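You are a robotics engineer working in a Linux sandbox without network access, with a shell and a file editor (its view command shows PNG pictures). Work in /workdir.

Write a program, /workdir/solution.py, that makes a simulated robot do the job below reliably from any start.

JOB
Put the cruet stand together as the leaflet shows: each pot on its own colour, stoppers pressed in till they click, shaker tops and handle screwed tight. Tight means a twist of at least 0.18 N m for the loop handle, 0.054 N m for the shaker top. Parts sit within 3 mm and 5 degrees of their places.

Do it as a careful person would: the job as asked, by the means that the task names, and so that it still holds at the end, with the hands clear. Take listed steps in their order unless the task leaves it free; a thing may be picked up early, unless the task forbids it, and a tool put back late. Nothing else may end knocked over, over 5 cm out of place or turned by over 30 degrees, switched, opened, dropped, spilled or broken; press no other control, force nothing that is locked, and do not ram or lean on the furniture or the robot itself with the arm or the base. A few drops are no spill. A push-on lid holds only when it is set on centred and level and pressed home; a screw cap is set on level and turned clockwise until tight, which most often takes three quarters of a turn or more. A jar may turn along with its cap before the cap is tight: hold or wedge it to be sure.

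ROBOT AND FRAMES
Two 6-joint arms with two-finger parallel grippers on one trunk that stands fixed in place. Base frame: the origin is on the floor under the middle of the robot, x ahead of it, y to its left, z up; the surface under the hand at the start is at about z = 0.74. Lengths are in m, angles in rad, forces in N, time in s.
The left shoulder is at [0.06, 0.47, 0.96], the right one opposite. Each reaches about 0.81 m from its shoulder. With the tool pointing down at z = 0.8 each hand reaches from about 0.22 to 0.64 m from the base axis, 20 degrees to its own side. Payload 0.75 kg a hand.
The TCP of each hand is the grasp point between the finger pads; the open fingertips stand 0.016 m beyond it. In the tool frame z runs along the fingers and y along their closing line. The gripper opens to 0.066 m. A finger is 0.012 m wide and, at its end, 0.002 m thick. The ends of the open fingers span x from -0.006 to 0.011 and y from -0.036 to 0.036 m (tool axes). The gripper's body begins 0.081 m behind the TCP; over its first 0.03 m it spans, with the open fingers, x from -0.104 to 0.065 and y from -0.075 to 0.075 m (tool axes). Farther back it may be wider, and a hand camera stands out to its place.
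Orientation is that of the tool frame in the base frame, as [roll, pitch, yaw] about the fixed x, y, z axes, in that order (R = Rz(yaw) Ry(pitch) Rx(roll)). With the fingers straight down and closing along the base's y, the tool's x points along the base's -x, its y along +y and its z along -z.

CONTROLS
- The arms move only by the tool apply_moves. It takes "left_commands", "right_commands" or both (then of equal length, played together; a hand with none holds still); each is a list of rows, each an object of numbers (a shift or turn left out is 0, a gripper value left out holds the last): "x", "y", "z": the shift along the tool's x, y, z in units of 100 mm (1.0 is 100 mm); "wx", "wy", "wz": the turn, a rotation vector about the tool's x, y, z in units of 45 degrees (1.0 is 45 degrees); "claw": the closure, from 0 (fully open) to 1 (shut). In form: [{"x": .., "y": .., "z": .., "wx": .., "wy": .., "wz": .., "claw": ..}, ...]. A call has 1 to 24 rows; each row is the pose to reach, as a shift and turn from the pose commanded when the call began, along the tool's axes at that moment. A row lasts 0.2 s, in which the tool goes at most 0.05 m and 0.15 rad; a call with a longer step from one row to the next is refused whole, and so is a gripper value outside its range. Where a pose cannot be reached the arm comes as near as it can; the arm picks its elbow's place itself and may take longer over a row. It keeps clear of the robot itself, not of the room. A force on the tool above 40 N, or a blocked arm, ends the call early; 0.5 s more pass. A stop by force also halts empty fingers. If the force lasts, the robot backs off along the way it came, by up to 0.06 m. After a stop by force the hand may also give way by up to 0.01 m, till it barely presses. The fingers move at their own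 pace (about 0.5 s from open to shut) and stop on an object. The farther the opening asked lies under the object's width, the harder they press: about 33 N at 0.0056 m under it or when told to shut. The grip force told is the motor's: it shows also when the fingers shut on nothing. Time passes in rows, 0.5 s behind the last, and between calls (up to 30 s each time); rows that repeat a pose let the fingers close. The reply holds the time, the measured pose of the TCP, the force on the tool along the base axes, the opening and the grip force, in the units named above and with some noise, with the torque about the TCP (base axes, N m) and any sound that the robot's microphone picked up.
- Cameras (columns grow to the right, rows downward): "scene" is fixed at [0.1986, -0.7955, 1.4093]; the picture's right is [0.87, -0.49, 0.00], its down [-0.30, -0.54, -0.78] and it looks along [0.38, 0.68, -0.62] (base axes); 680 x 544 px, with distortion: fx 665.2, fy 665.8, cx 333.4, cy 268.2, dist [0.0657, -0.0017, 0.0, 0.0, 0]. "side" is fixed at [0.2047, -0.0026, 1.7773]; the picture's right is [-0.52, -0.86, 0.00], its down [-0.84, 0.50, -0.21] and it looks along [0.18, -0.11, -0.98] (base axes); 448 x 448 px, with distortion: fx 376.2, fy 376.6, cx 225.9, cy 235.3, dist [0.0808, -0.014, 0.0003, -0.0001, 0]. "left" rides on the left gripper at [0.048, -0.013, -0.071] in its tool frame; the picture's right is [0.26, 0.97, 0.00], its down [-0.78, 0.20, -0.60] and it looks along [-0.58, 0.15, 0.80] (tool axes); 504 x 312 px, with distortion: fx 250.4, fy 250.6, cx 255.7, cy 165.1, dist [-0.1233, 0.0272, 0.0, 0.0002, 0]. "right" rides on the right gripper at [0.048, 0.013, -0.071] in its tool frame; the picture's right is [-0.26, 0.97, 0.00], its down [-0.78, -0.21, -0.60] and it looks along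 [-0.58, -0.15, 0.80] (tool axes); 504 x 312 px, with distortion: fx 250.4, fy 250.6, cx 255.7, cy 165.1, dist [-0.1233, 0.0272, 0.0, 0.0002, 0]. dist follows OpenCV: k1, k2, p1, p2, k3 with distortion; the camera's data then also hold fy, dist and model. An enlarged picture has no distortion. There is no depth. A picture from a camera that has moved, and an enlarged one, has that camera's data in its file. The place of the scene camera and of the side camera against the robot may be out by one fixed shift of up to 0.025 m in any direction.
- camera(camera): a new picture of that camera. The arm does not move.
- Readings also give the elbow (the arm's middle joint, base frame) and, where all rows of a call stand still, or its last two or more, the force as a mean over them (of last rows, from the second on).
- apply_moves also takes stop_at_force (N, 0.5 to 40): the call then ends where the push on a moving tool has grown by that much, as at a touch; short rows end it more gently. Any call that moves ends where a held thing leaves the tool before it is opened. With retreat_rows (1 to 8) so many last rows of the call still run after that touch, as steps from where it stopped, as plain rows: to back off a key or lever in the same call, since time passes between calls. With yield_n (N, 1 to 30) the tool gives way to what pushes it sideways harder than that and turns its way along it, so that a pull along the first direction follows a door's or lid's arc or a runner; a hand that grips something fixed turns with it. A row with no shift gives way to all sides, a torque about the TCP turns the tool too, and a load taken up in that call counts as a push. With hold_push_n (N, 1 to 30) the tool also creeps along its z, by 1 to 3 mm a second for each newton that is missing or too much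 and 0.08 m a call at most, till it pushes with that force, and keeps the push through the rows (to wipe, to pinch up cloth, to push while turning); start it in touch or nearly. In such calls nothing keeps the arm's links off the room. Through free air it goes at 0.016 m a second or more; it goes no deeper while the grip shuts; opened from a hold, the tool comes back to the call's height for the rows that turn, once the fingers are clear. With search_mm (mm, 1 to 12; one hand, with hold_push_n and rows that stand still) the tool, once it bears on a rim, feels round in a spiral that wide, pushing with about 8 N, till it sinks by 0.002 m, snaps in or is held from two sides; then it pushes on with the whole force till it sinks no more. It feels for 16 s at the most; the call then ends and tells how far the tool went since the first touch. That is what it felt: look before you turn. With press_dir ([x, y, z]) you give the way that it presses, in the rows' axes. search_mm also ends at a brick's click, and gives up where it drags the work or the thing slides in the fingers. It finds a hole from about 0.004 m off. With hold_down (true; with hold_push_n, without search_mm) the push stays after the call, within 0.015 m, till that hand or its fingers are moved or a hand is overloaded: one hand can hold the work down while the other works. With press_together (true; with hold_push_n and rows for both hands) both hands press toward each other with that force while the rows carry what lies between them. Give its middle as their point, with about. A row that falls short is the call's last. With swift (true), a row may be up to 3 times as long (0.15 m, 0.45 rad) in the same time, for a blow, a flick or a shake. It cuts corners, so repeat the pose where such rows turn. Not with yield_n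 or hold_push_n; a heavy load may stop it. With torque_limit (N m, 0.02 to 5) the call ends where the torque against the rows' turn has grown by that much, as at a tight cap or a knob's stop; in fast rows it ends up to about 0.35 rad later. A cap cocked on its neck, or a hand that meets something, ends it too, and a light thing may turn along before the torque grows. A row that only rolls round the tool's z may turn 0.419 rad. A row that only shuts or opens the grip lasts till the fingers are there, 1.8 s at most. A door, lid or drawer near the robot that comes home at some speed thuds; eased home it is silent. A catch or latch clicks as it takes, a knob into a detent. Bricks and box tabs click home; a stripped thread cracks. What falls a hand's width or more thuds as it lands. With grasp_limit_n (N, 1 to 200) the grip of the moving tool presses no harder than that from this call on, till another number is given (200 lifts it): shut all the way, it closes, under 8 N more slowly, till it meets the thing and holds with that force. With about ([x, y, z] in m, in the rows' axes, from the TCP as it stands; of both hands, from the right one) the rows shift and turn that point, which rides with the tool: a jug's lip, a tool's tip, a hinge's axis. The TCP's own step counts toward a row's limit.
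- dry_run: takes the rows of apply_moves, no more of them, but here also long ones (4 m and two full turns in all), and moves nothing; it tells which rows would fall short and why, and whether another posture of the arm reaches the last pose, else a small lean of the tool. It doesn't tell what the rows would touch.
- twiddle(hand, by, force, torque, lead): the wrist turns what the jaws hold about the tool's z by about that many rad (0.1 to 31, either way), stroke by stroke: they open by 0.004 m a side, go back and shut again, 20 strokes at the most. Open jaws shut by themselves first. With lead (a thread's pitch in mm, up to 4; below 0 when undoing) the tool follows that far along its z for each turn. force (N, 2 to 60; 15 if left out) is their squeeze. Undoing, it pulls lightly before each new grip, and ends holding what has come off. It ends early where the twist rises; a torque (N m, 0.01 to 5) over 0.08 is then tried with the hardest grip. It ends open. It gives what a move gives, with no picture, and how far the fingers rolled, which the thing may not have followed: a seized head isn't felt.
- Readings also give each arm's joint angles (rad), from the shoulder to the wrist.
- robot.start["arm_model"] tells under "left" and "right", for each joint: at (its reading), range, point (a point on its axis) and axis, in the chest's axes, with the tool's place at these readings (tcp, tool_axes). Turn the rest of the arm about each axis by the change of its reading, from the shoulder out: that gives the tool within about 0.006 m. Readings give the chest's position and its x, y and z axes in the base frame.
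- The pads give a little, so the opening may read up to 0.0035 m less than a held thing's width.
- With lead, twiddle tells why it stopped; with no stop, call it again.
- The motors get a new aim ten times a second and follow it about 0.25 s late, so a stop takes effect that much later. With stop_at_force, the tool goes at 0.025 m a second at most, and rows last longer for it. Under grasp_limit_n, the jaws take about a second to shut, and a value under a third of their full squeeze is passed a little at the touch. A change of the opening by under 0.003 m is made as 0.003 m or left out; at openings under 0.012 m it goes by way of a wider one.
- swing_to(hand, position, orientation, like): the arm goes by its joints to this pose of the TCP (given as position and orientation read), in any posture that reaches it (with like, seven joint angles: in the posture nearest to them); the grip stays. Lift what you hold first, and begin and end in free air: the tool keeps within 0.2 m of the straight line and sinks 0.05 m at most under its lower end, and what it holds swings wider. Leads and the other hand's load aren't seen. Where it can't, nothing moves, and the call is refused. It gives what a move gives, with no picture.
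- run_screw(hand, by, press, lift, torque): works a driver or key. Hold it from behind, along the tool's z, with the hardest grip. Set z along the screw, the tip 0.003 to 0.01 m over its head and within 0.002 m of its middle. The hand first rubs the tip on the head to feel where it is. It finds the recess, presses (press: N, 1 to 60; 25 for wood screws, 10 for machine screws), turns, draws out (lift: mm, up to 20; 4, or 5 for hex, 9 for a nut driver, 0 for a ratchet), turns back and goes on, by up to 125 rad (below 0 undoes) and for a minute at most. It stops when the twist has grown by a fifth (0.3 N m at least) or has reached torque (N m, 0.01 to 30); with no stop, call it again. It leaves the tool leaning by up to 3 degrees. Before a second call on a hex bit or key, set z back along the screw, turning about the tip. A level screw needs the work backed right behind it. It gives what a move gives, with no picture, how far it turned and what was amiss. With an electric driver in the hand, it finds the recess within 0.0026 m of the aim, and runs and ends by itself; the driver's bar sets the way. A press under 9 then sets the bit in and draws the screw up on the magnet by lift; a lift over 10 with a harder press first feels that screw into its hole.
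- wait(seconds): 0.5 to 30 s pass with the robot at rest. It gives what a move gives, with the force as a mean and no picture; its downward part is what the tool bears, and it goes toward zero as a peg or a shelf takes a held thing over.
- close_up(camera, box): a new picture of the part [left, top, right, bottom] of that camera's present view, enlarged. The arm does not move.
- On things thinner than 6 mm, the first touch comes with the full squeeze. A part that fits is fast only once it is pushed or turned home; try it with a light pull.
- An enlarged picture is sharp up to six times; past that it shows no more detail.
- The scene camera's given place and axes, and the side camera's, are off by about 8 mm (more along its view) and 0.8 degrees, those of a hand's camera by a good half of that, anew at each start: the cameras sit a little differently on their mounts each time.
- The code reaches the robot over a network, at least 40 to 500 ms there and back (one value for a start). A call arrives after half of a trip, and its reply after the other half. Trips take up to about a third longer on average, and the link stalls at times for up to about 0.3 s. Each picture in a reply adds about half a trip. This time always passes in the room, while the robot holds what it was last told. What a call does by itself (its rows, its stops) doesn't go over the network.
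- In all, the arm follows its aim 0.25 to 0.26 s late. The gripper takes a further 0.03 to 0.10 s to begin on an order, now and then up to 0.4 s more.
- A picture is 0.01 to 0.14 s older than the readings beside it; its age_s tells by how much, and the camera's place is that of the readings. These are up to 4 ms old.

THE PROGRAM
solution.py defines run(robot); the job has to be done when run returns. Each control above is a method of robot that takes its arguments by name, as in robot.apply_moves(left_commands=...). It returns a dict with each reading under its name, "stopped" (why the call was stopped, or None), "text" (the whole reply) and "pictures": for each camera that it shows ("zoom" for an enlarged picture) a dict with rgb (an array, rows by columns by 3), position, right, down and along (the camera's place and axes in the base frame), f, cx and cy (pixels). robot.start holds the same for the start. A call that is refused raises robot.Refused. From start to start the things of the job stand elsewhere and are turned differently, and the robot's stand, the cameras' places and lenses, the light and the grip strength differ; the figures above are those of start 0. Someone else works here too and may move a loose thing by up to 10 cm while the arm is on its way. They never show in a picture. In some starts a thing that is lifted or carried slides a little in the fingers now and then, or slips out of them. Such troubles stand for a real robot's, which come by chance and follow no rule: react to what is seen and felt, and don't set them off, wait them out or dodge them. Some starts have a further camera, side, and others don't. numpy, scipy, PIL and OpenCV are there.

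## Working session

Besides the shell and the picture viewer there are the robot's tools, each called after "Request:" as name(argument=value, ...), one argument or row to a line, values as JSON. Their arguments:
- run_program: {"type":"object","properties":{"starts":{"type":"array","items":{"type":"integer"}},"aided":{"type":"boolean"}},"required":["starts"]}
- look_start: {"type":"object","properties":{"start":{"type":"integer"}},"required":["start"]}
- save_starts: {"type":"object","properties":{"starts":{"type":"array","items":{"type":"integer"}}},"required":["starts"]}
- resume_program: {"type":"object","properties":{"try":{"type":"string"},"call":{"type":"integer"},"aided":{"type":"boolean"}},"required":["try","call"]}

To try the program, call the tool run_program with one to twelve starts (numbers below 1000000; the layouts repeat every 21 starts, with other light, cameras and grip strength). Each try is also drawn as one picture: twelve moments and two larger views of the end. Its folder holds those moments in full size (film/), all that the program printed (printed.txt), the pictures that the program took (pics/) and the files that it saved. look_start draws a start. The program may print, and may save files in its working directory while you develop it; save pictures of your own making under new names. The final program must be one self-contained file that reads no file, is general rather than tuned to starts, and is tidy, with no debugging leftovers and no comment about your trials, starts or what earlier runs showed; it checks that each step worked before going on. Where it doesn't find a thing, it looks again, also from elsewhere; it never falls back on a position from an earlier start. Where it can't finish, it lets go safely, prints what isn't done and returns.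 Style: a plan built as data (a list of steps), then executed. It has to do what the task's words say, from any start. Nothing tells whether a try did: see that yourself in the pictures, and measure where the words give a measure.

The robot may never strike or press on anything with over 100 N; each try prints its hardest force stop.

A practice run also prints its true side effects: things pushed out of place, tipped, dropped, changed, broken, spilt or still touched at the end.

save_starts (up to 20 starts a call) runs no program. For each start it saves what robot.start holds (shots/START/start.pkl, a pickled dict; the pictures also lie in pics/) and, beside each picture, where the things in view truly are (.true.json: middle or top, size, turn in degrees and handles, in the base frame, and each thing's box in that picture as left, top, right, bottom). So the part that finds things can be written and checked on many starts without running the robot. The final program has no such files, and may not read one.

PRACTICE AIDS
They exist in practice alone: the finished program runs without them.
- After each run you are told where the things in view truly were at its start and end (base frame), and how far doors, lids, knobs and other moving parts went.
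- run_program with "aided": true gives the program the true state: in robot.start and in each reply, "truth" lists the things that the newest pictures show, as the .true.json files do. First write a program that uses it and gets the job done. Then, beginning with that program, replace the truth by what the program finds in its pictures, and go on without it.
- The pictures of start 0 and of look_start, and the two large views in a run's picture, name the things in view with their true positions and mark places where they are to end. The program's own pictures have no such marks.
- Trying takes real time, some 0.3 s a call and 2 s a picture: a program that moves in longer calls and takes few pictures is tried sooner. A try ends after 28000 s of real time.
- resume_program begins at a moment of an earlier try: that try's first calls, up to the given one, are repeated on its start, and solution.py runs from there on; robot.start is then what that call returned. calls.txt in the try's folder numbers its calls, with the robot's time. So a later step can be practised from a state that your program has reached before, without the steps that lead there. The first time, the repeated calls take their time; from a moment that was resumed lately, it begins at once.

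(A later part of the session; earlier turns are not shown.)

```bash
cd /workdir && cat src/g_hands.py
```

```text
from f_scout import *

# Height at which each kind is gripped and its width there, in mm.
GRIP = {'base': (35, 8), 'collar': (20, 20), 'gallery': (16.5, 21), 'cruet': (100, 22), 'stopper': (25.5, 20),
        'shaker': (47.5, 36), 'top': (9.5, 36), 'crock': (47.5, 36), 'liner': (50, 36), 'lid': (20.5, 14),
        'handle': (80, 13)}
PROBES = np.array([(0, 0, 0)] + [around(i, 1) for i in (0, 3, 1, 4, 2, 5)])
FINGERTIPS = 0.016
SEEN = 0.27
Grasp = collections.namedtuple('Grasp', 'arm tool point width')


def grip_point(thing):
    return GRIP[thing.kind][0] * MM * EZ


class Grasps:
    """The tool poses in which a kind can be gripped, in its own frame, by way and by azimuth round its axis."""

    def __init__(self, kind):
        tilts = np.arange(-170, 181, 10)
        ways = [(*GRIP[kind], tilt, 0, depth, True) for tilt in tilts for depth in (7, 3.5)]
        if kind == 'stopper':
            # One that lies close against something may still be got out by its plug, or end to end.
            ways += [(3.5, 12.7, tilt, 0, 6, False) for tilt in tilts if 55 < abs(tilt) < 125]
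            ways += [(17.5, 35, 90, roll, 6, False) for roll in (90, -90)]
        heights, widths, tilts, rolls, depths, self.final = (np.array(column) for column in zip(*ways))
        self.points, self.widths = heights[:, None] * MM * EZ, widths * MM
        self.tools = (tool_pose(self.points[:, None], AZIMUTHS, tilts[:, None] * DEG, rolls[:, None] * DEG)
                      @ pose((-1.2 * MM, 0, -FINGERTIPS) + depths[:, None, None] * MM * EZ))
        self.usable = np.array([room(carry(tools, hand_skin(width + 2 * MM)[0]), 0, SHAPES[kind].solids, 2 * MM) > -0.5 * MM
                                for tools, width in zip(self.tools, self.widths)])
        # Grips that are shallow, slanted, or leave the camera looking along the table, are less exact.
        self.awkward = ((7 - depths) / 4 + (tilts / 70) ** 2 + np.clip((np.abs(tilts + 35) - 40) / 25, 0, 1.7) ** 2)[:, None]


GRASPS = {kind: Grasps(kind) for kind in GRIP}


def graspable(tools):
    return (tools[..., 2, 2] < 0.05) & (np.abs(tools[..., 2, 1]) < 0.2)


def cheapest(cost):
    return np.unravel_index(cost.argmin(), cost.shape)


def apart(A, B, shape):
    """How far any part of the shape moves between two poses."""
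    return np.linalg.norm(carry(A, shape.core) - carry(B, shape.core), axis=-1).max()


def settled(T, shape):
    """T, or the pose at rest on the table if that is as good as the same."""
    flat = level(T, shape)
    return flat if apart(flat, T, shape) < 2.5 * MM else T


def toward(T, other, distance):
    return pose(distance * unit((other - T)[:3, 3])) @ T


class Hands(Scout):
    """Picking things up and putting them down."""

    def whim(self, *shape):
        """Costs drawn by lot, so that a step that has failed is tried in another way."""
        return self.dice.uniform(0, 1.5 * self.failures, shape)

    def handling(self, thing, T, opening, rise=0.03):
        """What it costs each arm to have its fingers round the thing at T, by way and azimuth."""
        grasps = GRASPS[thing.kind]
        tools, space = T @ grasps.tools, self.space(thing)
        cost = np.full((2,) + grasps.usable.shape, np.inf)
        for width in set(grasps.widths):
            usable = grasps.usable & graspable(tools) & (grasps.widths == width)[:, None]
            for k, arm in enumerate(self.arms):
                cost[k][usable] = burden(arm, tools[usable], width + opening, space, rise)
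        return cost

    def choose(self, thing, cost):
        grasps, (side, way, azimuth) = GRASPS[thing.kind], cheapest(cost)
        if np.isinf(cost.min()):
            raise Trouble('no hand can take the %s and move it as it has to be moved' % thing.name)
        return Grasp(self.arms[side], grasps.tools[way, azimuth], grasps.points[way], grasps.widths[way])

    def stops(self, thing, near, keep_out=()):
        """For each way that the thing can rest, poses on free parts of the table, the nearest ones first."""
        rests = sorted(thing.shape.rests(), key=lambda rest: abs(lean(rest) - lean(thing.pose)))
        for rest in [rest for rest in rests if lies(rest) or thing.kind not in LYING]:
            x, y, _ = np.abs(carry(rest, thing.shape.points)).T
            radius = y.max() if lies(rest) else np.hypot(x, y).max()
            turns = np.arange(8) * np.pi / 4 if lies(rest) else np.array([heading(thing.pose[:3, 0])])
            places, chosen = self.table(radius), []
            frames = pose(places[:, None], turns[:, None] * EZ)
            posts = carry(frames, block(np.linspace(-1e3, 1e3, 4) * (x.max() - radius), (0,), (5, 25)))
            free = room(posts, radius, np.vstack([self.solids(thing), *keep_out]), radius + 0.05)
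            free[outside(self.field, posts).max(-1) > -radius] = 0
            cost = np.where(free.max(1) > 0.012, np.linalg.norm(places - near, axis=1) - 3 * free.max(1), np.inf)
            while len(chosen) < 8 and np.isfinite(cost).any():
                chosen.append(cost.argmin())
                cost[np.linalg.norm(places - places[chosen[-1]], axis=1) < 0.055] = np.inf
            yield frames[chosen][free[chosen] > 0.012] @ rest

    def plan(self, thing, goal, keep_out=()):
        """The first leg of the cheapest way to the goal: its grasp, and the stop on the table, if any.

        With no goal, the thing only has to get out of the way."""
        grasps = GRASPS[thing.kind]
        awkward = grasps.awkward + self.whim(2, len(grasps.awkward), 1)

        def leg(picks, puts, keyed=False):
            return picks + (puts if keyed else puts.min(2, keepdims=True)) + awkward

        start = self.handling(thing, thing.pose, 0.008)
        if goal is None:
            end, best, near = np.zeros(start.shape), start + np.inf, thing.middle
        else:
            end, near = self.handling(thing, goal, 0.006, thing.entry + 0.02), (0.38, 0.3 * goal[1, 3], TABLE)
            end[:, ~grasps.final] = np.inf
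            best = np.minimum(leg(start, end) + 1.5 * (thing.kind == 'gallery'), leg(start, end, True))
        log('plan', thing.name, 'direct %.1f' % best.min(), 'pick %.1f put %.1f' % (start.min(), end.min()))
        stop = None
        if best.min() > 6.5 and np.isfinite(start).any() and np.isfinite(end).any():
            for stops in self.stops(thing, near, keep_out):
                for T in stops:
                    there = self.handling(thing, T, 0.012)
                    cost = leg(start, there, thing.kind == 'handle') + 3.5 + min(leg(there, end).min(), 20 + 5 * lean(T))
                    if cost.min() < best.min():
                        best, stop = cost, T
                if best.min() < 15:
                    break
            log('  staged %.1f' % best.min(), stop is not None and stop[:3, 3])
        return self.choose(thing, best), stop

    def match(self, view, thing, poses, doubt, reach):
        """The thing's best fit in a picture, within reach of one of these poses."""
        others, fits = self.others(view.arm, thing), []
        for shape in guises(thing):
            starts = [T for _, T in slide(view, shape, poses, doubt, reach, others)] or poses
            fits.append(Fit(view, shape, starts[0], doubt, others, reach=1.5 * MM))
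            fits[-1].shape = shape  # dev
        return max(fits, key=lambda fit: fit.support)

    def measure(self, arm, thing, shifts, turns, reach):
        view = self.photo(arm, thing.skin, reach)
        fit = self.match(view, thing, [thing.pose], leeway(thing.pose, pose(thing.middle), shifts, turns), reach)
        self.note(view, thing, fit.pose, fit.shape)  # dev
        log('measure', thing.name, 'sup %.2f share %.2f' % (fit.support, fit.share), 'P' * fit.shape.shiny, (carry(fit.pose, thing.shape.middle[None])[0] - thing.middle) * 1e3, gap_between(thing.pose, fit.pose)[3:] / DEG)
        return fit

    def review(self, arm, point, *skip):
        """Make sure that the loose things in sight round this point are still where they were."""
        view = self.wide(arm)
        seen = []  # dev
        for thing in self.standing(*skip):
            if not thing.fitted and np.linalg.norm(thing.middle - point) < 0.13 + thing.shape.radius:
                doubt = leeway(thing.pose, pose(thing.middle), (3, 3, 1), (1, 1, 3))
                if view.clear(view.project(thing.skin)).mean() > 0.6:
                    fit = self.match(view, thing, [thing.pose], doubt, 5 * MM)
                    seen.append('%s %.2f/%.1f' % (thing.name, fit.support, fit.share))  # dev
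                    if fit.share > 0.6 and fit.support < 0.17:
                        self.note(view, thing, fit.pose, fit.shape); log('review', *seen)  # dev
                        raise Lost(thing)
        log('review', *seen)

    def backed_off(self, arm, tool, thing):
        """The tool drawn back along its fingers, or more steeply where something stands behind it."""
        ways = np.array([length * unit(steep * EZ - tool[:3, 2]) for steep, length in
                         ((0, 0.06), (0, 0.042), (0.5, 0.06), (0.5, 0.042), (0, 0.025), (2, 0.06), (9, 0.03))])
        tools = pose(ways[:, None] * np.array([0.4, 0.7, 1])[:, None]) @ tool
        skin, keep = hand_skin(arm.gap)
        free = room(carry(tools, skin), keep, self.solids(thing)).min(1) > -MM
        return tools[np.append((free & (ease(arm.solve(tools[:, 2])) > -0.03))[:-1], True).argmax(), 2]

    def take(self, thing, grasp):
        """Look at the thing from close by and shut the fingers on it; returns whether that grasp was still open."""
        def opening():
            gaps = grasp.width + np.array([16, 12, 8]) * MM
            costs = np.array([burden(arm, (thing.pose @ grasp.tool)[None], gap, self.space(thing))[0] for gap in gaps])
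            return gaps[(costs + (0, 0.5, 1.2)).argmin()] if np.isfinite(costs).any() else None

        arm, lying = grasp.arm, lies(thing.pose)
        self.make_way(arm)
        arm.jaws(opening() or grasp.width + 0.008)
        self.go(arm, arm.solve(self.backed_off(arm, thing.pose @ grasp.tool, thing)))
        fit = self.measure(arm, thing, (3, 3, 1 if lying else 0.7), (2, 2, 6) if lying else (0.3, 0.3, 2), 8 * MM)
        if fit.support < SEEN:
            raise Lost(thing)
        thing.pose = settled(fit.pose, thing.shape)
        self.review(arm, thing.middle, thing)
        gap, tool = opening(), thing.pose @ grasp.tool
        if gap is None:
            log('  grasp closed')
            return False
        if abs(gap - arm.gap) > 3 * MM:
            arm.jaws(gap)
        near = toward(tool, self.backed_off(arm, tool, thing), 0.016)
        arm.line(near)
        arm.settle(near, 0.01 * EZ, 2 * MM, 2)
        arm.line(tool, step=0.01)
        miss = (tool - arm.tool)[:3, 3]
        if np.linalg.norm(miss) < 6 * MM:
            miss = arm.settle(tool, 0.01 * EZ, 1.2 * MM, 2)
            arm.jaws(0)
        hold = np.linalg.inv(arm.tool) @ thing.pose
        point = carry(hold, grasp.point[None])[0]
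        log('take', thing.name, arm.side, 'miss', miss * 1e3, 'gap %.1f of %.0f' % (arm.gap * 1e3, gap * 1e3), 'at', point * 1e3, 'tilt %.0f' % (180 - lean(grasp.tool) / DEG), 'q', (arm.q / DEG).round(), arm.force)
        if not -4 * MM < arm.gap - grasp.width < 2 * MM or np.linalg.norm(miss) > 4 * MM:
            arm.jaws(gap)
            arm.line(self.backed_off(arm, arm.tool, thing))
            raise Lost(thing)
        # The pads centre the thing between them and lay its axis along their faces.
        arm.hold = pose(point * (1, 0, 1), np.cross(hold[:3, 2], hold[:3, 2] * (1, 0, 1))) @ pose(-point) @ hold
        arm.load, arm.grasp, arm.source = thing, grasp, thing.pose
        return True

    def in_hand(self, arm):
        """See how the held thing sits between the fingers; it may have slid or swung."""
        thing = arm.load
        view = self.photo(arm, carry(arm.tool @ arm.hold, thing.shape.skin), 8 * MM)
        T, pinch = view.tool @ arm.hold, view.tool @ pose(carry(arm.hold, arm.grasp.point[None])[0])
        doubt = leeway(T, pinch, (1.2, 0.8, 1.2), (0.7, 2, 0.7)) + leeway(T, T, 0, (0, 0, 3))
        swings = pinch @ spin(EY, np.arange(-24, 25, 4) * DEG) @ np.linalg.inv(pinch) @ T
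        fit = self.match(view, thing, [T], doubt + leeway(T, pose(), (0, 0, 1.5), 0), 3 * MM)
        slid = self.match(view, thing, swings, doubt + leeway(T, pose(), (0, 0, 5), 0), 0.01)
        log('in_hand', thing.name, *['sup %.2f share %.2f %s %s %s |' % (f.support, f.share, 'P' * f.shape.shiny, (f.pose - T)[:3, 3] * 1e3, gap_between(T, f.pose)[3:] / DEG) for f in (fit, slid)])
        if slid.support > fit.support + 0.08 and slid.share > 0.8 * fit.share:
            fit = slid
            log('  SLID')
        self.note(view, thing, fit.pose, fit.shape)  # dev
        if fit.support > SEEN:
            arm.hold = np.linalg.inv(view.tool) @ fit.pose
        thing.pose = view.tool @ arm.hold

    def turned(self, arm, seat, entry=0):
        """The seat, turned about its own axis as suits the way the thing is held; None where no turn does."""
        thing = arm.load
        angles = AZIMUTHS[::18] if thing.kind == 'handle' and lies(seat) else AZIMUTHS
        seats = seat @ spin(EZ, angles)
        tools = seats @ np.linalg.inv(arm.hold)
        cost = burden(arm, tools, arm.grasp.width + 0.006, self.space(), entry + 0.02)
        cost += 30 * ~graspable(tools) + self.whim(len(angles))
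        if thing.kind == 'gallery':
            cost += 1.5 * (angles > 0) + 0.3 * np.abs(wrap(angles))
        return seats[cost.argmin()] if np.isfinite(cost).any() else None

    def go_over(self, arm, tool):
        qs = arm.solve(raised(tool, np.array([0.05, 0.035, 0.02])))
        self.go(arm, qs[np.append(ease(qs[:-1]) > -0.05, True).argmax()])

    def hover(self, arm, seat, entry=0):
        """Bring the held thing over the seat and look at it; returns the turn with which it is to be set down."""
        for _ in range(3):
            hold, T = arm.hold, self.turned(arm, seat, entry)
            if T is None:
                raise Trouble('the %s cannot be set down the way it is held' % arm.load.name)
            self.go_over(arm, raised(T @ np.linalg.inv(hold), entry))
            self.in_hand(arm)
            if apart(hold, arm.hold, arm.load.shape) < 5 * MM:
                break
        return np.linalg.inv(seat) @ T

    def set_down(self, arm, stop):
        thing = arm.load
        stop = stop @ self.hover(arm, stop)
        goal = stop @ np.linalg.inv(arm.hold)
        arm.line(raised(goal, 0.007))
        arm.line(raised(goal, -0.003), step=0.004)
        T = arm.tool @ arm.hold
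        fit = self.let_go(arm, raised(T, (stop - T)[2, 3]))
        if fit.support < SEEN:
            raise Lost(thing)
        thing.pose = settled(fit.pose, thing.shape)

    def let_go(self, arm, T):
        """Open the fingers on the thing at T, draw back, and fit it where it has stayed."""
        thing, arm.load = arm.load, None
        thing.pose = T
        arm.relax()
        arm.jaws(arm.grasp.width + 0.008)
        back = self.backed_off(arm, arm.tool, thing)
        arm.line(toward(arm.tool, back, 0.012), step=0.006)
        arm.line(back)
        return self.measure(arm, thing, (3, 3, 1.5), (2, 2, 6), 6 * MM)

    def fetch(self, thing, goal, keep_out=()):
        """Get the thing into a hand that can bring it to goal, by way of the table if need be."""
        for _ in range(6):
            grasp, stop = self.plan(thing, goal, keep_out)
            if self.take(thing, grasp):
                grasp.arm.lift(0.02, 0.01)
                if stop is not None:
                    self.set_down(grasp.arm, stop)
                if stop is None or goal is None:
                    return grasp.arm
        raise Trouble('the %s cannot be brought to its place' % thing.name)

    def put_away(self, arm):
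        """Set the held thing back where it was taken from, or else on a free part of the table."""
        thing = arm.load
        thing.pose = arm.source
        back = [arm.source] if thing.middle[2] < TABLE + thing.shape.middle[2] + 0.01 else []
        for stops in [back, *self.stops(thing, arm.tool[:3, 3])]:
            for stop in stops:
                if self.turned(arm, stop) is not None:
                    return self.set_down(arm, stop)
        raise Trouble('there is no place to put the %s down' % thing.name)

    def sight(self, arm, guide):
        """Take a fresh look at what the held thing is to go into, if enough of it shows."""
        own = guide.kind not in ('base', 'gallery')
        fit = self.measure(arm, guide, (1.5, 1.5, 0.7), (1.2, 1.2, 1) if own else (0.3, 0.3, 2), 6 * MM)
        if fit.share < 0.22:
            return
        if fit.support < SEEN:
            raise Lost(guide)
        T = plumb(fit.pose, grip_point(guide), guide.pose[2, 3])
        if not own:
            shift = (T - self.base.pose)[:3, 3] * (1, 1, 0)
            self.shift_stand(pose(shift if np.linalg.norm(shift) > 3 * MM else shift / 2) @ self.base.pose)
        guide.pose = T

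    def insert(self, arm):
        """Lower the held thing into its place, feeling for the way in if it does not go at once."""
        thing = arm.load
        bite = min(thing.entry, 0.008)
        for spread in (2.2 * MM, 3.5 * MM):
            turn = self.hover(arm, thing.seat, thing.entry)
            self.sight(arm, thing.guide)
            for probe in spread * PROBES:
                aim, foot = pose(probe) @ thing.mouth @ turn @ np.linalg.inv(arm.hold), arm.hold[:3, 3]
                arm.line(raised(aim, 0.012))
                arm.settle(raised(aim, 0.01), foot, 1.5 * MM, 2)
                arm.lift((aim - arm.tool)[2, 3] + 0.004, 0.004)
                miss = arm.settle(raised(aim, 0.003), foot, 1 * MM)
                aim = raised(arm.tool, (aim - arm.tool)[2, 3])
                left = self.lower(arm, raised(aim, -bite), 0.4 * bite, (3,))
                log('probe', probe * 1e3, 'miss', miss * 1e3, 'at', (arm.tool @ arm.hold - thing.mouth)[:3, 3] * 1e3, arm.force)
                if left < max(0.6 * bite, 2.4 * MM):
                    shift = (arm.tool @ arm.hold - thing.mouth)[:3, 3] * (-0.5, -0.5, 0)
                    left = self.lower(arm, pose(shift) @ raised(aim, -thing.entry), 2.5 * MM, (5, 8, 11, 14))
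                    log('  down', (arm.tool @ arm.hold - thing.seat)[:3, 3] * 1e3, arm.force)
                    if left < 0.008:
                        return thing.seat @ turn, left
                arm.relax()
                arm.line(raised(aim, 0.006), step=0.008)
        raise Trouble('the %s does not go in' % thing.name)

    def lower(self, arm, goal, within, pushes):
        """Go down to goal, pushing harder while the tool stays above it; returns by how much it does."""
        while (arm.place(arm.sent + arm.offset) - goal)[2, 3] > 0.016:
            ahead = max((arm.tool - goal)[2, 3] - 0.015, 0.01)
            if arm.line(raised(goal, ahead), step=0.008, pressed=True) or (arm.tool - goal)[2, 3] > ahead + 0.008:
                return (arm.tool - goal)[2, 3]
        arm.line(raised(goal, -1.5 * MM), step=0.004, pressed=True)
        for newtons in pushes:
            if (arm.tool - goal)[2, 3] > within:
                arm.press(goal, newtons)
                log('    push', newtons, (arm.tool - goal)[:3, 3] * 1e3, arm.force)
        return (arm.tool - goal)[2, 3]
```

```bash
cd /workdir && cat src/h_job.py
```

```text
from g_hands import *

# ------------------------------------------------------------------- the job

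POTS = ('oil cruet', 'vinegar cruet', 'sauce cruet', 'salt shaker', 'pepper shaker', 'crock')
# What each part sits on, what guides it in, the height of its foot there and the length of its way in, in mm.
SEATS = {'collar': ('base', 'base', 12, 62), 'gallery': ('base', 'base', 42, 32),
         **{name: ('base', 'gallery', 12, 37.5) for name in POTS},
         **{sort + ' stopper': (sort + ' cruet', sort + ' cruet', 98, 10) for sort in ('oil', 'vinegar', 'sauce')},
         'first top': ('salt shaker', 'salt shaker', 58, 3), 'second top': ('pepper shaker', 'pepper shaker', 58, 3),
         'liner': ('crock', 'crock', 10, 42), 'lid': ('liner', 'liner', 44.6, 6.4), 'handle': ('base', 'base', 68, 6)}
# The TCP's height over the tight part's foot, the shut and the open gap, how far the part sinks, the push on it,
# the twist that is asked for, and over how many steps of the wrist that twist has to show.
Thread = collections.namedtuple('Thread', 'height width gap sink push twist steps')
THREADS = {'top': Thread(21 * MM, 34.5 * MM, 44 * MM, 5.4 * MM, 14, 0.054, 7),
           'handle': Thread(147 * MM, 7 * MM, OPEN, 6 * MM, 7, 0.18, 1)}
WRIST_STEP = 15 * DEG
BASE_RADIUS = 0.0855
TRIES = 5

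PLAN = [('find', 'base'), ('station', 'base'),
        ('fit', 'collar'),
        ('fit', 'gallery'), ('align', 'gallery'),
        ('fit', 'oil cruet'), ('fit', 'vinegar cruet'), ('fit', 'sauce cruet'),
        ('fit', 'oil stopper'), ('click', 'oil stopper'),
        ('fit', 'vinegar stopper'), ('click', 'vinegar stopper'),
        ('fit', 'sauce stopper'), ('click', 'sauce stopper'),
        ('fit', 'salt shaker'), ('fit', 'pepper shaker'),
        ('fit', 'first top'), ('screw', 'first top'), ('fit', 'second top'), ('screw', 'second top'),
        ('fit', 'crock'), ('fit', 'liner'), ('fit', 'lid'),
        ('fit', 'handle'), ('screw', 'handle')]


def lane_gap(start, ends, points):
    """How near the points come to the base's rim as it slides from start to each of the ends."""
    way, points = (ends - start)[:, None, :2], (points - start)[:, :2]
    share = np.clip((points * way).sum(-1) / ((way * way).sum(-1) + 1e-9), 0, 1)
    return np.linalg.norm(points - share[..., None] * way, axis=2).min(1) - BASE_RADIUS


class Job(Hands):
    """The steps of the plan. Each one does nothing where its work is done, and raises Trouble where it fails."""

    def __init__(self, robot):
        super().__init__(robot)
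        self.surveyed = False
        for name, (host, guide, height, entry) in SEATS.items():
            thing = self.things[name]
            well = around(WELLS.index(thing.colour)) if name in POTS else 0
            thing.host, thing.guide = self.things[host], self.things[guide]
            thing.socket, thing.entry = (well + height * EZ) * MM, entry * MM

    def find(self, base):
        if not self.surveyed:
            self.survey()
            self.surveyed = True

    def station(self, base):
        """Slide the base to where an upright hand reaches all that has to be screwed."""
        for _ in range(4):
            start = base.pose[:3, 3]
            if self.things['collar'].fitted or self.reach(start[None], [0])[0] > 0.2:
                return
            goal, blockers = self.berth()
            lane = [rod(1000 * point, 1000 * point + 200 * EZ, 1000 * BASE_RADIUS + 5)
                    for point in np.linspace(start, goal, 10)]
            for thing in blockers:
                self.fetch(thing, None, lane)
            self.drag(goal)
        raise Trouble('the base does not come within reach')

    def reach(self, places, turns):
        """How easily an upright hand gets over the shakers and the handle, with the base at each of the places."""
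        points = [self.things[name].socket + 0.11 * EZ for name in ('salt shaker', 'pepper shaker')] + [0.23 * EZ]
        points = carry(pose(places[:, None], (heading(self.base.pose[:3, 0]) + np.array(turns))[:, None] * EZ), np.array(points))
        eases = [ease(arm.solve(tool_pose(points, heading(points - arm.shoulder)))) for arm in self.arms]
        return np.max(eases, 0).min((1, 2))

    def berth(self):
        """The best place for the base, and the things that stand in the way there."""
        start, places = self.base.pose[:3, 3], self.table(0.08)
        farther = np.max([np.linalg.norm((places - arm.shoulder)[:, :2], axis=1) for arm in self.arms], 0)
        cost = (3 * np.linalg.norm(places - start, axis=1) + 12 * np.maximum(farther - 0.62, 0) + self.whim(len(places)) / 4
                + 400 * np.maximum(0.32 - self.reach(places, (-0.4, 0, 0.4)), 0))
        blocked = {}
        for thing in self.standing(self.base):
            gap = lane_gap(start, places, thing.skin)
            blocked[thing] = gap < min(0.012, lane_gap(start, start[None], thing.skin)[0] - MM)
            cost += np.where(blocked[thing], {'rest': np.inf, 'gallery': 3, 'handle': 2}.get(thing.kind, 1.2),
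                             0.5 * np.exp(-np.abs(gap) / 0.015))
        if not np.isfinite(cost).any():
            raise Trouble('there is no room for the base')
        best = cost.argmin()
        log('berth', start, places[best], 'cost %.1f' % cost[best], [thing.name for thing in blocked if blocked[thing][best]])
        return places[best], [thing for thing in blocked if blocked[thing][best]]

    def drag(self, goal):
        """Pull the base along the table by its post; it is too heavy to be lifted."""
        base = self.base
        shifts = pose(np.linspace(0, 1, 5)[:, None] * (goal - base.pose[:3, 3]))
        cost = np.max([self.handling(base, shift @ base.pose, 0.012) for shift in shifts], 0)
        grasp = self.choose(base, cost + 3 * GRASPS['base'].awkward + self.whim(*cost.shape))
        log('drag cost %.1f' % cost.min())
        arm = grasp.arm
        if self.take(base, grasp):
            aim = end = pose((goal - base.pose[:3, 3]) * (1, 1, 0) + 3 * MM * EZ) @ arm.tool
            for attempt in range(3):
                stopped = arm.line(aim, step=0.008, pressed=attempt > 0)
                short = (end - arm.tool)[:3, 3] * (1, 1, 0)
                log('  drag', (end - arm.tool)[:3, 3] * 1e3, arm.force, arm.gap * 1e3)
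                if stopped or not 4 * MM < np.linalg.norm(short) < 0.02:
                    break
                aim = pose(short) @ aim
            self.free_base(arm)

    def free_base(self, arm):
        base, arm.load = self.base, None
        base.pose = level(arm.tool @ arm.hold, base.shape)
        arm.relax()
        arm.jaws(0.024)
        arm.line(self.backed_off(arm, arm.tool, base))
        self.find_base()

    def fit(self, thing):
        """Put a part into its place, and see that it sits there."""
        if thing.fitted:
            return
        arm = self.fetch(thing, thing.seat)
        snaps = arm.snaps
        seat, left = self.insert(arm)
        fit = self.let_go(arm, seat)
        thing.fast = thing.kind == 'stopper' and arm.snaps > snaps
        T = fit.pose if fit.support > SEEN else seat
        if not (thing.fast or left < 3.5 * MM and fit.support > SEEN and self.sits(thing, T)):
            T, support = self.inspect(thing, (0, 6 * MM))
            if support < 0.2:
                raise Lost(thing)
            if not self.sits(thing, T):
                thing.pose = T
                raise Trouble('the %s does not sit in its place' % thing.name)
        thing.pose, thing.fitted = plumb(T, grip_point(thing), seat[2, 3]), True

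    def sits(self, thing, T):
        off = (T - thing.seat)[:3, 3]
        log('sits', thing.name, off * 1e3, '%.1f' % (lean(T) / DEG))
        return np.linalg.norm(off[:2]) < 4.5 * MM and abs(off[2] - 0.7 * MM) < 3 * MM and lean(T) < 4.5 * DEG

    def align(self, gallery):
        """Turn the gallery on the post till its rings stand over their wells."""
        if any(self.things[name].fitted for name in POTS):
            return
        for _ in range(6):
            angle = gap_between(gallery.pose, gallery.seat)[5]
            log('align', angle / DEG)
            if abs(angle) < 1.5 * DEG:
                return
            start = self.handling(gallery, gallery.pose, 0.012) + 3 * GRASPS['gallery'].awkward
            for share in (1, 0.5, 0.25):
                turns = spin(EZ, np.linspace(0, share * angle, 5)[1:])
                cost = start + np.max([self.handling(gallery, gallery.pose @ turn, 0.006) for turn in turns], 0)
                if cost.min() < 8:
                    break
            grasp = self.choose(gallery, cost + self.whim(*cost.shape))
            arm, goal = grasp.arm, gallery.pose @ turns[-1]
            if self.take(gallery, grasp):
                angle = gap_between(gallery.pose, goal)[5]
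                turns = spin(EZ, np.linspace(0, angle, int(abs(angle) / 0.1) + 2)[1:])
                arm.follow(arm.solve(gallery.pose @ turns @ np.linalg.inv(gallery.pose) @ arm.tool), 0.01)
                fit = self.let_go(arm, gallery.pose @ spin(EZ, gap_between(gallery.pose, arm.tool @ arm.hold)[5]))
                if fit.support < SEEN:
                    raise Lost(gallery)
                gallery.pose = plumb(fit.pose, grip_point(gallery), gallery.seat[2, 3])
        raise Trouble('the gallery does not line up with the wells')

    def click(self, stopper):
        """Press a stopper home with the shut fingertips, harder and harder till it is heard to snap in."""
        if stopper.fast:
            return
        if self.failures:
            stopper.pose = plumb(self.inspect(stopper)[0], grip_point(stopper), stopper.pose[2, 3])
        tilts = np.arange(-30, 31, 10)[:, None] * DEG
        crown = stopper.pose[:3, 3] + 2 * stopper.shape.middle
        tools = tool_pose(crown, AZIMUTHS, tilts) @ pose((-2 * MM, 0, -FINGERTIPS))
        cost = np.array([burden(arm, tools, 0, self.space(stopper)) + (tilts / 0.2) ** 2 for arm in self.arms])
        if not np.isfinite(cost).any():
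            raise Trouble('no hand gets over the %s' % stopper.name)
        side, way, azimuth = cheapest(cost + self.whim(*cost.shape))
        arm, goal = self.arms[side], tools[way, azimuth]
        self.make_way(arm)
        arm.jaws(0)
        self.go(arm, arm.solve(raised(goal, 0.025)))
        snaps = arm.snaps
        arm.line(raised(goal, 0.008))
        arm.settle(raised(goal, 0.005), FINGERTIPS * EZ, 1.2 * MM, 2)
        arm.line(raised(goal, -0.002), step=0.004)
        for newtons in range(8, 50, 5):
            stopped = arm.press(goal, newtons)
            log('  press', newtons, gap_between(goal, arm.tool) / np.repeat([MM, DEG], 3), arm.force)
            if arm.snaps > snaps or stopped or np.linalg.norm((goal - arm.tool)[:3, 3]) > 8 * MM:
                break
        arm.relax()
        arm.line(raised(goal, 0.03))
        stopper.fast = arm.snaps > snaps
        if not stopper.fast:
            raise Trouble('the %s has not clicked' % stopper.name)

    def sweep(self, thing, point):
        """The arm, and the longest run of its joint angles, in which the open hand can turn round the thing."""
        tools, runs = tool_pose(point, np.arange(72) * 5 * DEG), []
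        for arm in self.arms:
            qs = arm.solve(tools)
            free = np.isfinite(burden(arm, tools, THREADS[thing.kind].gap + 2 * MM, self.space(thing), 0.015))
            order = qs[:, 5].argsort()
            labels, count = ndimage.label((free & (np.abs(qs[:, 5]) < 2.6))[order])
            runs += [(arm, qs[order][labels == k + 1]) for k in range(count)]
        if not any(len(qs) > 6 for _, qs in runs):
            raise Trouble('no hand has room to turn the %s' % thing.name)
        return max(runs, key=lambda run: len(run[1]) + 10 * min(ease(run[1]).max(), 0.4))

    def screw(self, thing):
        """Turn a part clockwise, stroke by stroke, till the wrist feels the twist and the part is seen to be down."""
        if thing.fast:
            return
        thread = THREADS[thing.kind]
        home = raised(thing.pose, (thing.seat - thing.pose)[2, 3] - thread.sink)
        arm, qs = self.sweep(thing, home[:3, 3] + thread.height * EZ)
        centre, (low, high) = qs[0] * (1, 1, 1, 1, 1, 0), qs[[0, -1], 5]
        log('sweep', arm.side, qs[0] / DEG, high / DEG)
        self.make_way(arm)
        arm.jaws(thread.gap)
        self.go_over(arm, arm.place(qs[0]))
        idle, twists = arm.idle_twist(), []
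        for _ in range(int(14 * np.pi / min(high - low, np.pi))):
            start = low
            if thing.kind == 'handle':
                start += (heading(arm.place(centre)[:3, 1]) - heading(thing.pose[:3, 0]) - low) % np.pi
            goal = arm.place(centre) @ spin(EZ, start)
            arm.roll(start - arm.q[5], 0.4)
            if not twists:
                arm.line(raised(goal, 0.018))
                arm.settle(raised(goal, 0.018), 0.01 * EZ, 1.5 * MM, 2)
            arm.line(goal, step=0.008)
            arm.settle(goal, 0.01 * EZ, 1.2 * MM)
            tight = self.stroke(arm, thing, high, idle, twists)
            if tight:
                break
        arm.lift(0.03)
        thing.pose = plumb(thing.pose, np.zeros(3), home[2, 3])
        T, _ = self.inspect(thing, (0, thread.sink))
        thing.fast = tight and (T - home)[2, 3] < 0.6 * thread.sink
        if not thing.fast:
            raise Trouble('the %s is not screwed tight' % thing.name)

    def stroke(self, arm, thing, end, idle, twists):
        """Grip, bear down and turn the wrist to end; returns whether the part has become tight."""
        thread, goal, tight, push = THREADS[thing.kind], arm.tool, False, 0
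        arm.jaws(0)
        gripped = abs(arm.gap - thread.width) < 3 * MM
        while gripped and arm.force[2] < thread.push - 2 and push < thread.push + 6:
            push += min(thread.push - arm.force[2], 8)
            arm.press(goal, push)
        first = len(twists); log('stroke gap %.1f push %.1f' % (arm.gap * 1e3, push), (arm.tool - goal)[:3, 3] * 1e3, arm.force)  # dev
        while gripped and not tight and arm.q[5] < end - 4 * DEG:
            gripped = not arm.roll(min(end - arm.q[5], WRIST_STEP), 0.1)
            twists.append(arm.twist - idle)
            tight = len(twists) >= thread.steps and np.mean(twists[-thread.steps:]) > 1.6 * thread.twist
        log('   idle %.2f' % idle, np.array(twists[first:]), (arm.tool - goal)[:3, 3] * 1e3, arm.force, 'gap %.1f' % (arm.gap * 1e3))
        thing.pose = pose(thing.pose[:3, 3], heading(arm.tool[:3, 1]) * EZ)
        arm.relax()
        arm.jaws(thread.gap)
        if not gripped:
            arm.lift(0.03)
            raise Trouble('the fingers have no hold on the %s' % thing.name)
        return tight

    def recover(self, trouble):
        """Get the hands free, and find again what has gone astray."""
        for arm in self.arms:
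            arm.relax()
            if arm.load is self.base:
                self.free_base(arm)
            elif arm.load and arm.load.fitted:
                self.let_go(arm, arm.load.pose)
            elif arm.load:
                arm.jaws(0)
                self.put_away(arm)
            else:
                arm.jaws(arm.gap + 0.006)
        if isinstance(trouble, Lost):
            self.relocate(trouble.thing)

    def relocate(self, thing):
        if thing is self.base or thing.fitted:
            self.find_base()
            if thing.kind == 'gallery':
                T, _ = self.examine(self.close_views(thing), thing, thing.pose)
                thing.pose = plumb(T, grip_point(thing), thing.seat[2, 3])
        else:
            self.clue, thing.pose = thing.middle, None

    def carry_out(self, plan):
        """Work through the steps, going back over the earlier ones after each trouble; returns what is left, and why."""
        reached, trouble = 0, None
        while self.failures < TRIES:
            try:
                if trouble:
                    self.recover(trouble)
                if self.surveyed and self.missing():
                    self.search([self.clue], fallen=True)
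                for index, (action, name) in enumerate(plan):
                    if index > reached:
                        reached, self.failures = index, 0
                        log('==', action, name); self.checkpoint()  # dev
                    getattr(self, action)(self.things[name])
                return [], None
            except (Trouble, self.robot.Refused) as error:
                log('TROUBLE', repr(error))
                trouble, self.failures = error, self.failures + 1
        return plan[reached:], trouble

    def checkpoint(self): pass  # dev

    def withdraw(self):
        """Put down what is held, and bring both hands clear."""
        for action in (self.recover, *[lambda _, arm=arm: self.park(arm) for arm in self.arms]):
            try:
                action(None)
            except (Trouble, self.robot.Refused) as error:
                print('While withdrawing:', error)


def run(robot):
    job = Job(robot)
    left, trouble = job.carry_out(PLAN)
    job.withdraw()
    if left:
        print('Stopped, because %s. Not done: %s.' % (trouble, ', '.join('%s %s' % step for step in left)))
    else:
        print('The cruet stand is put together.')
```

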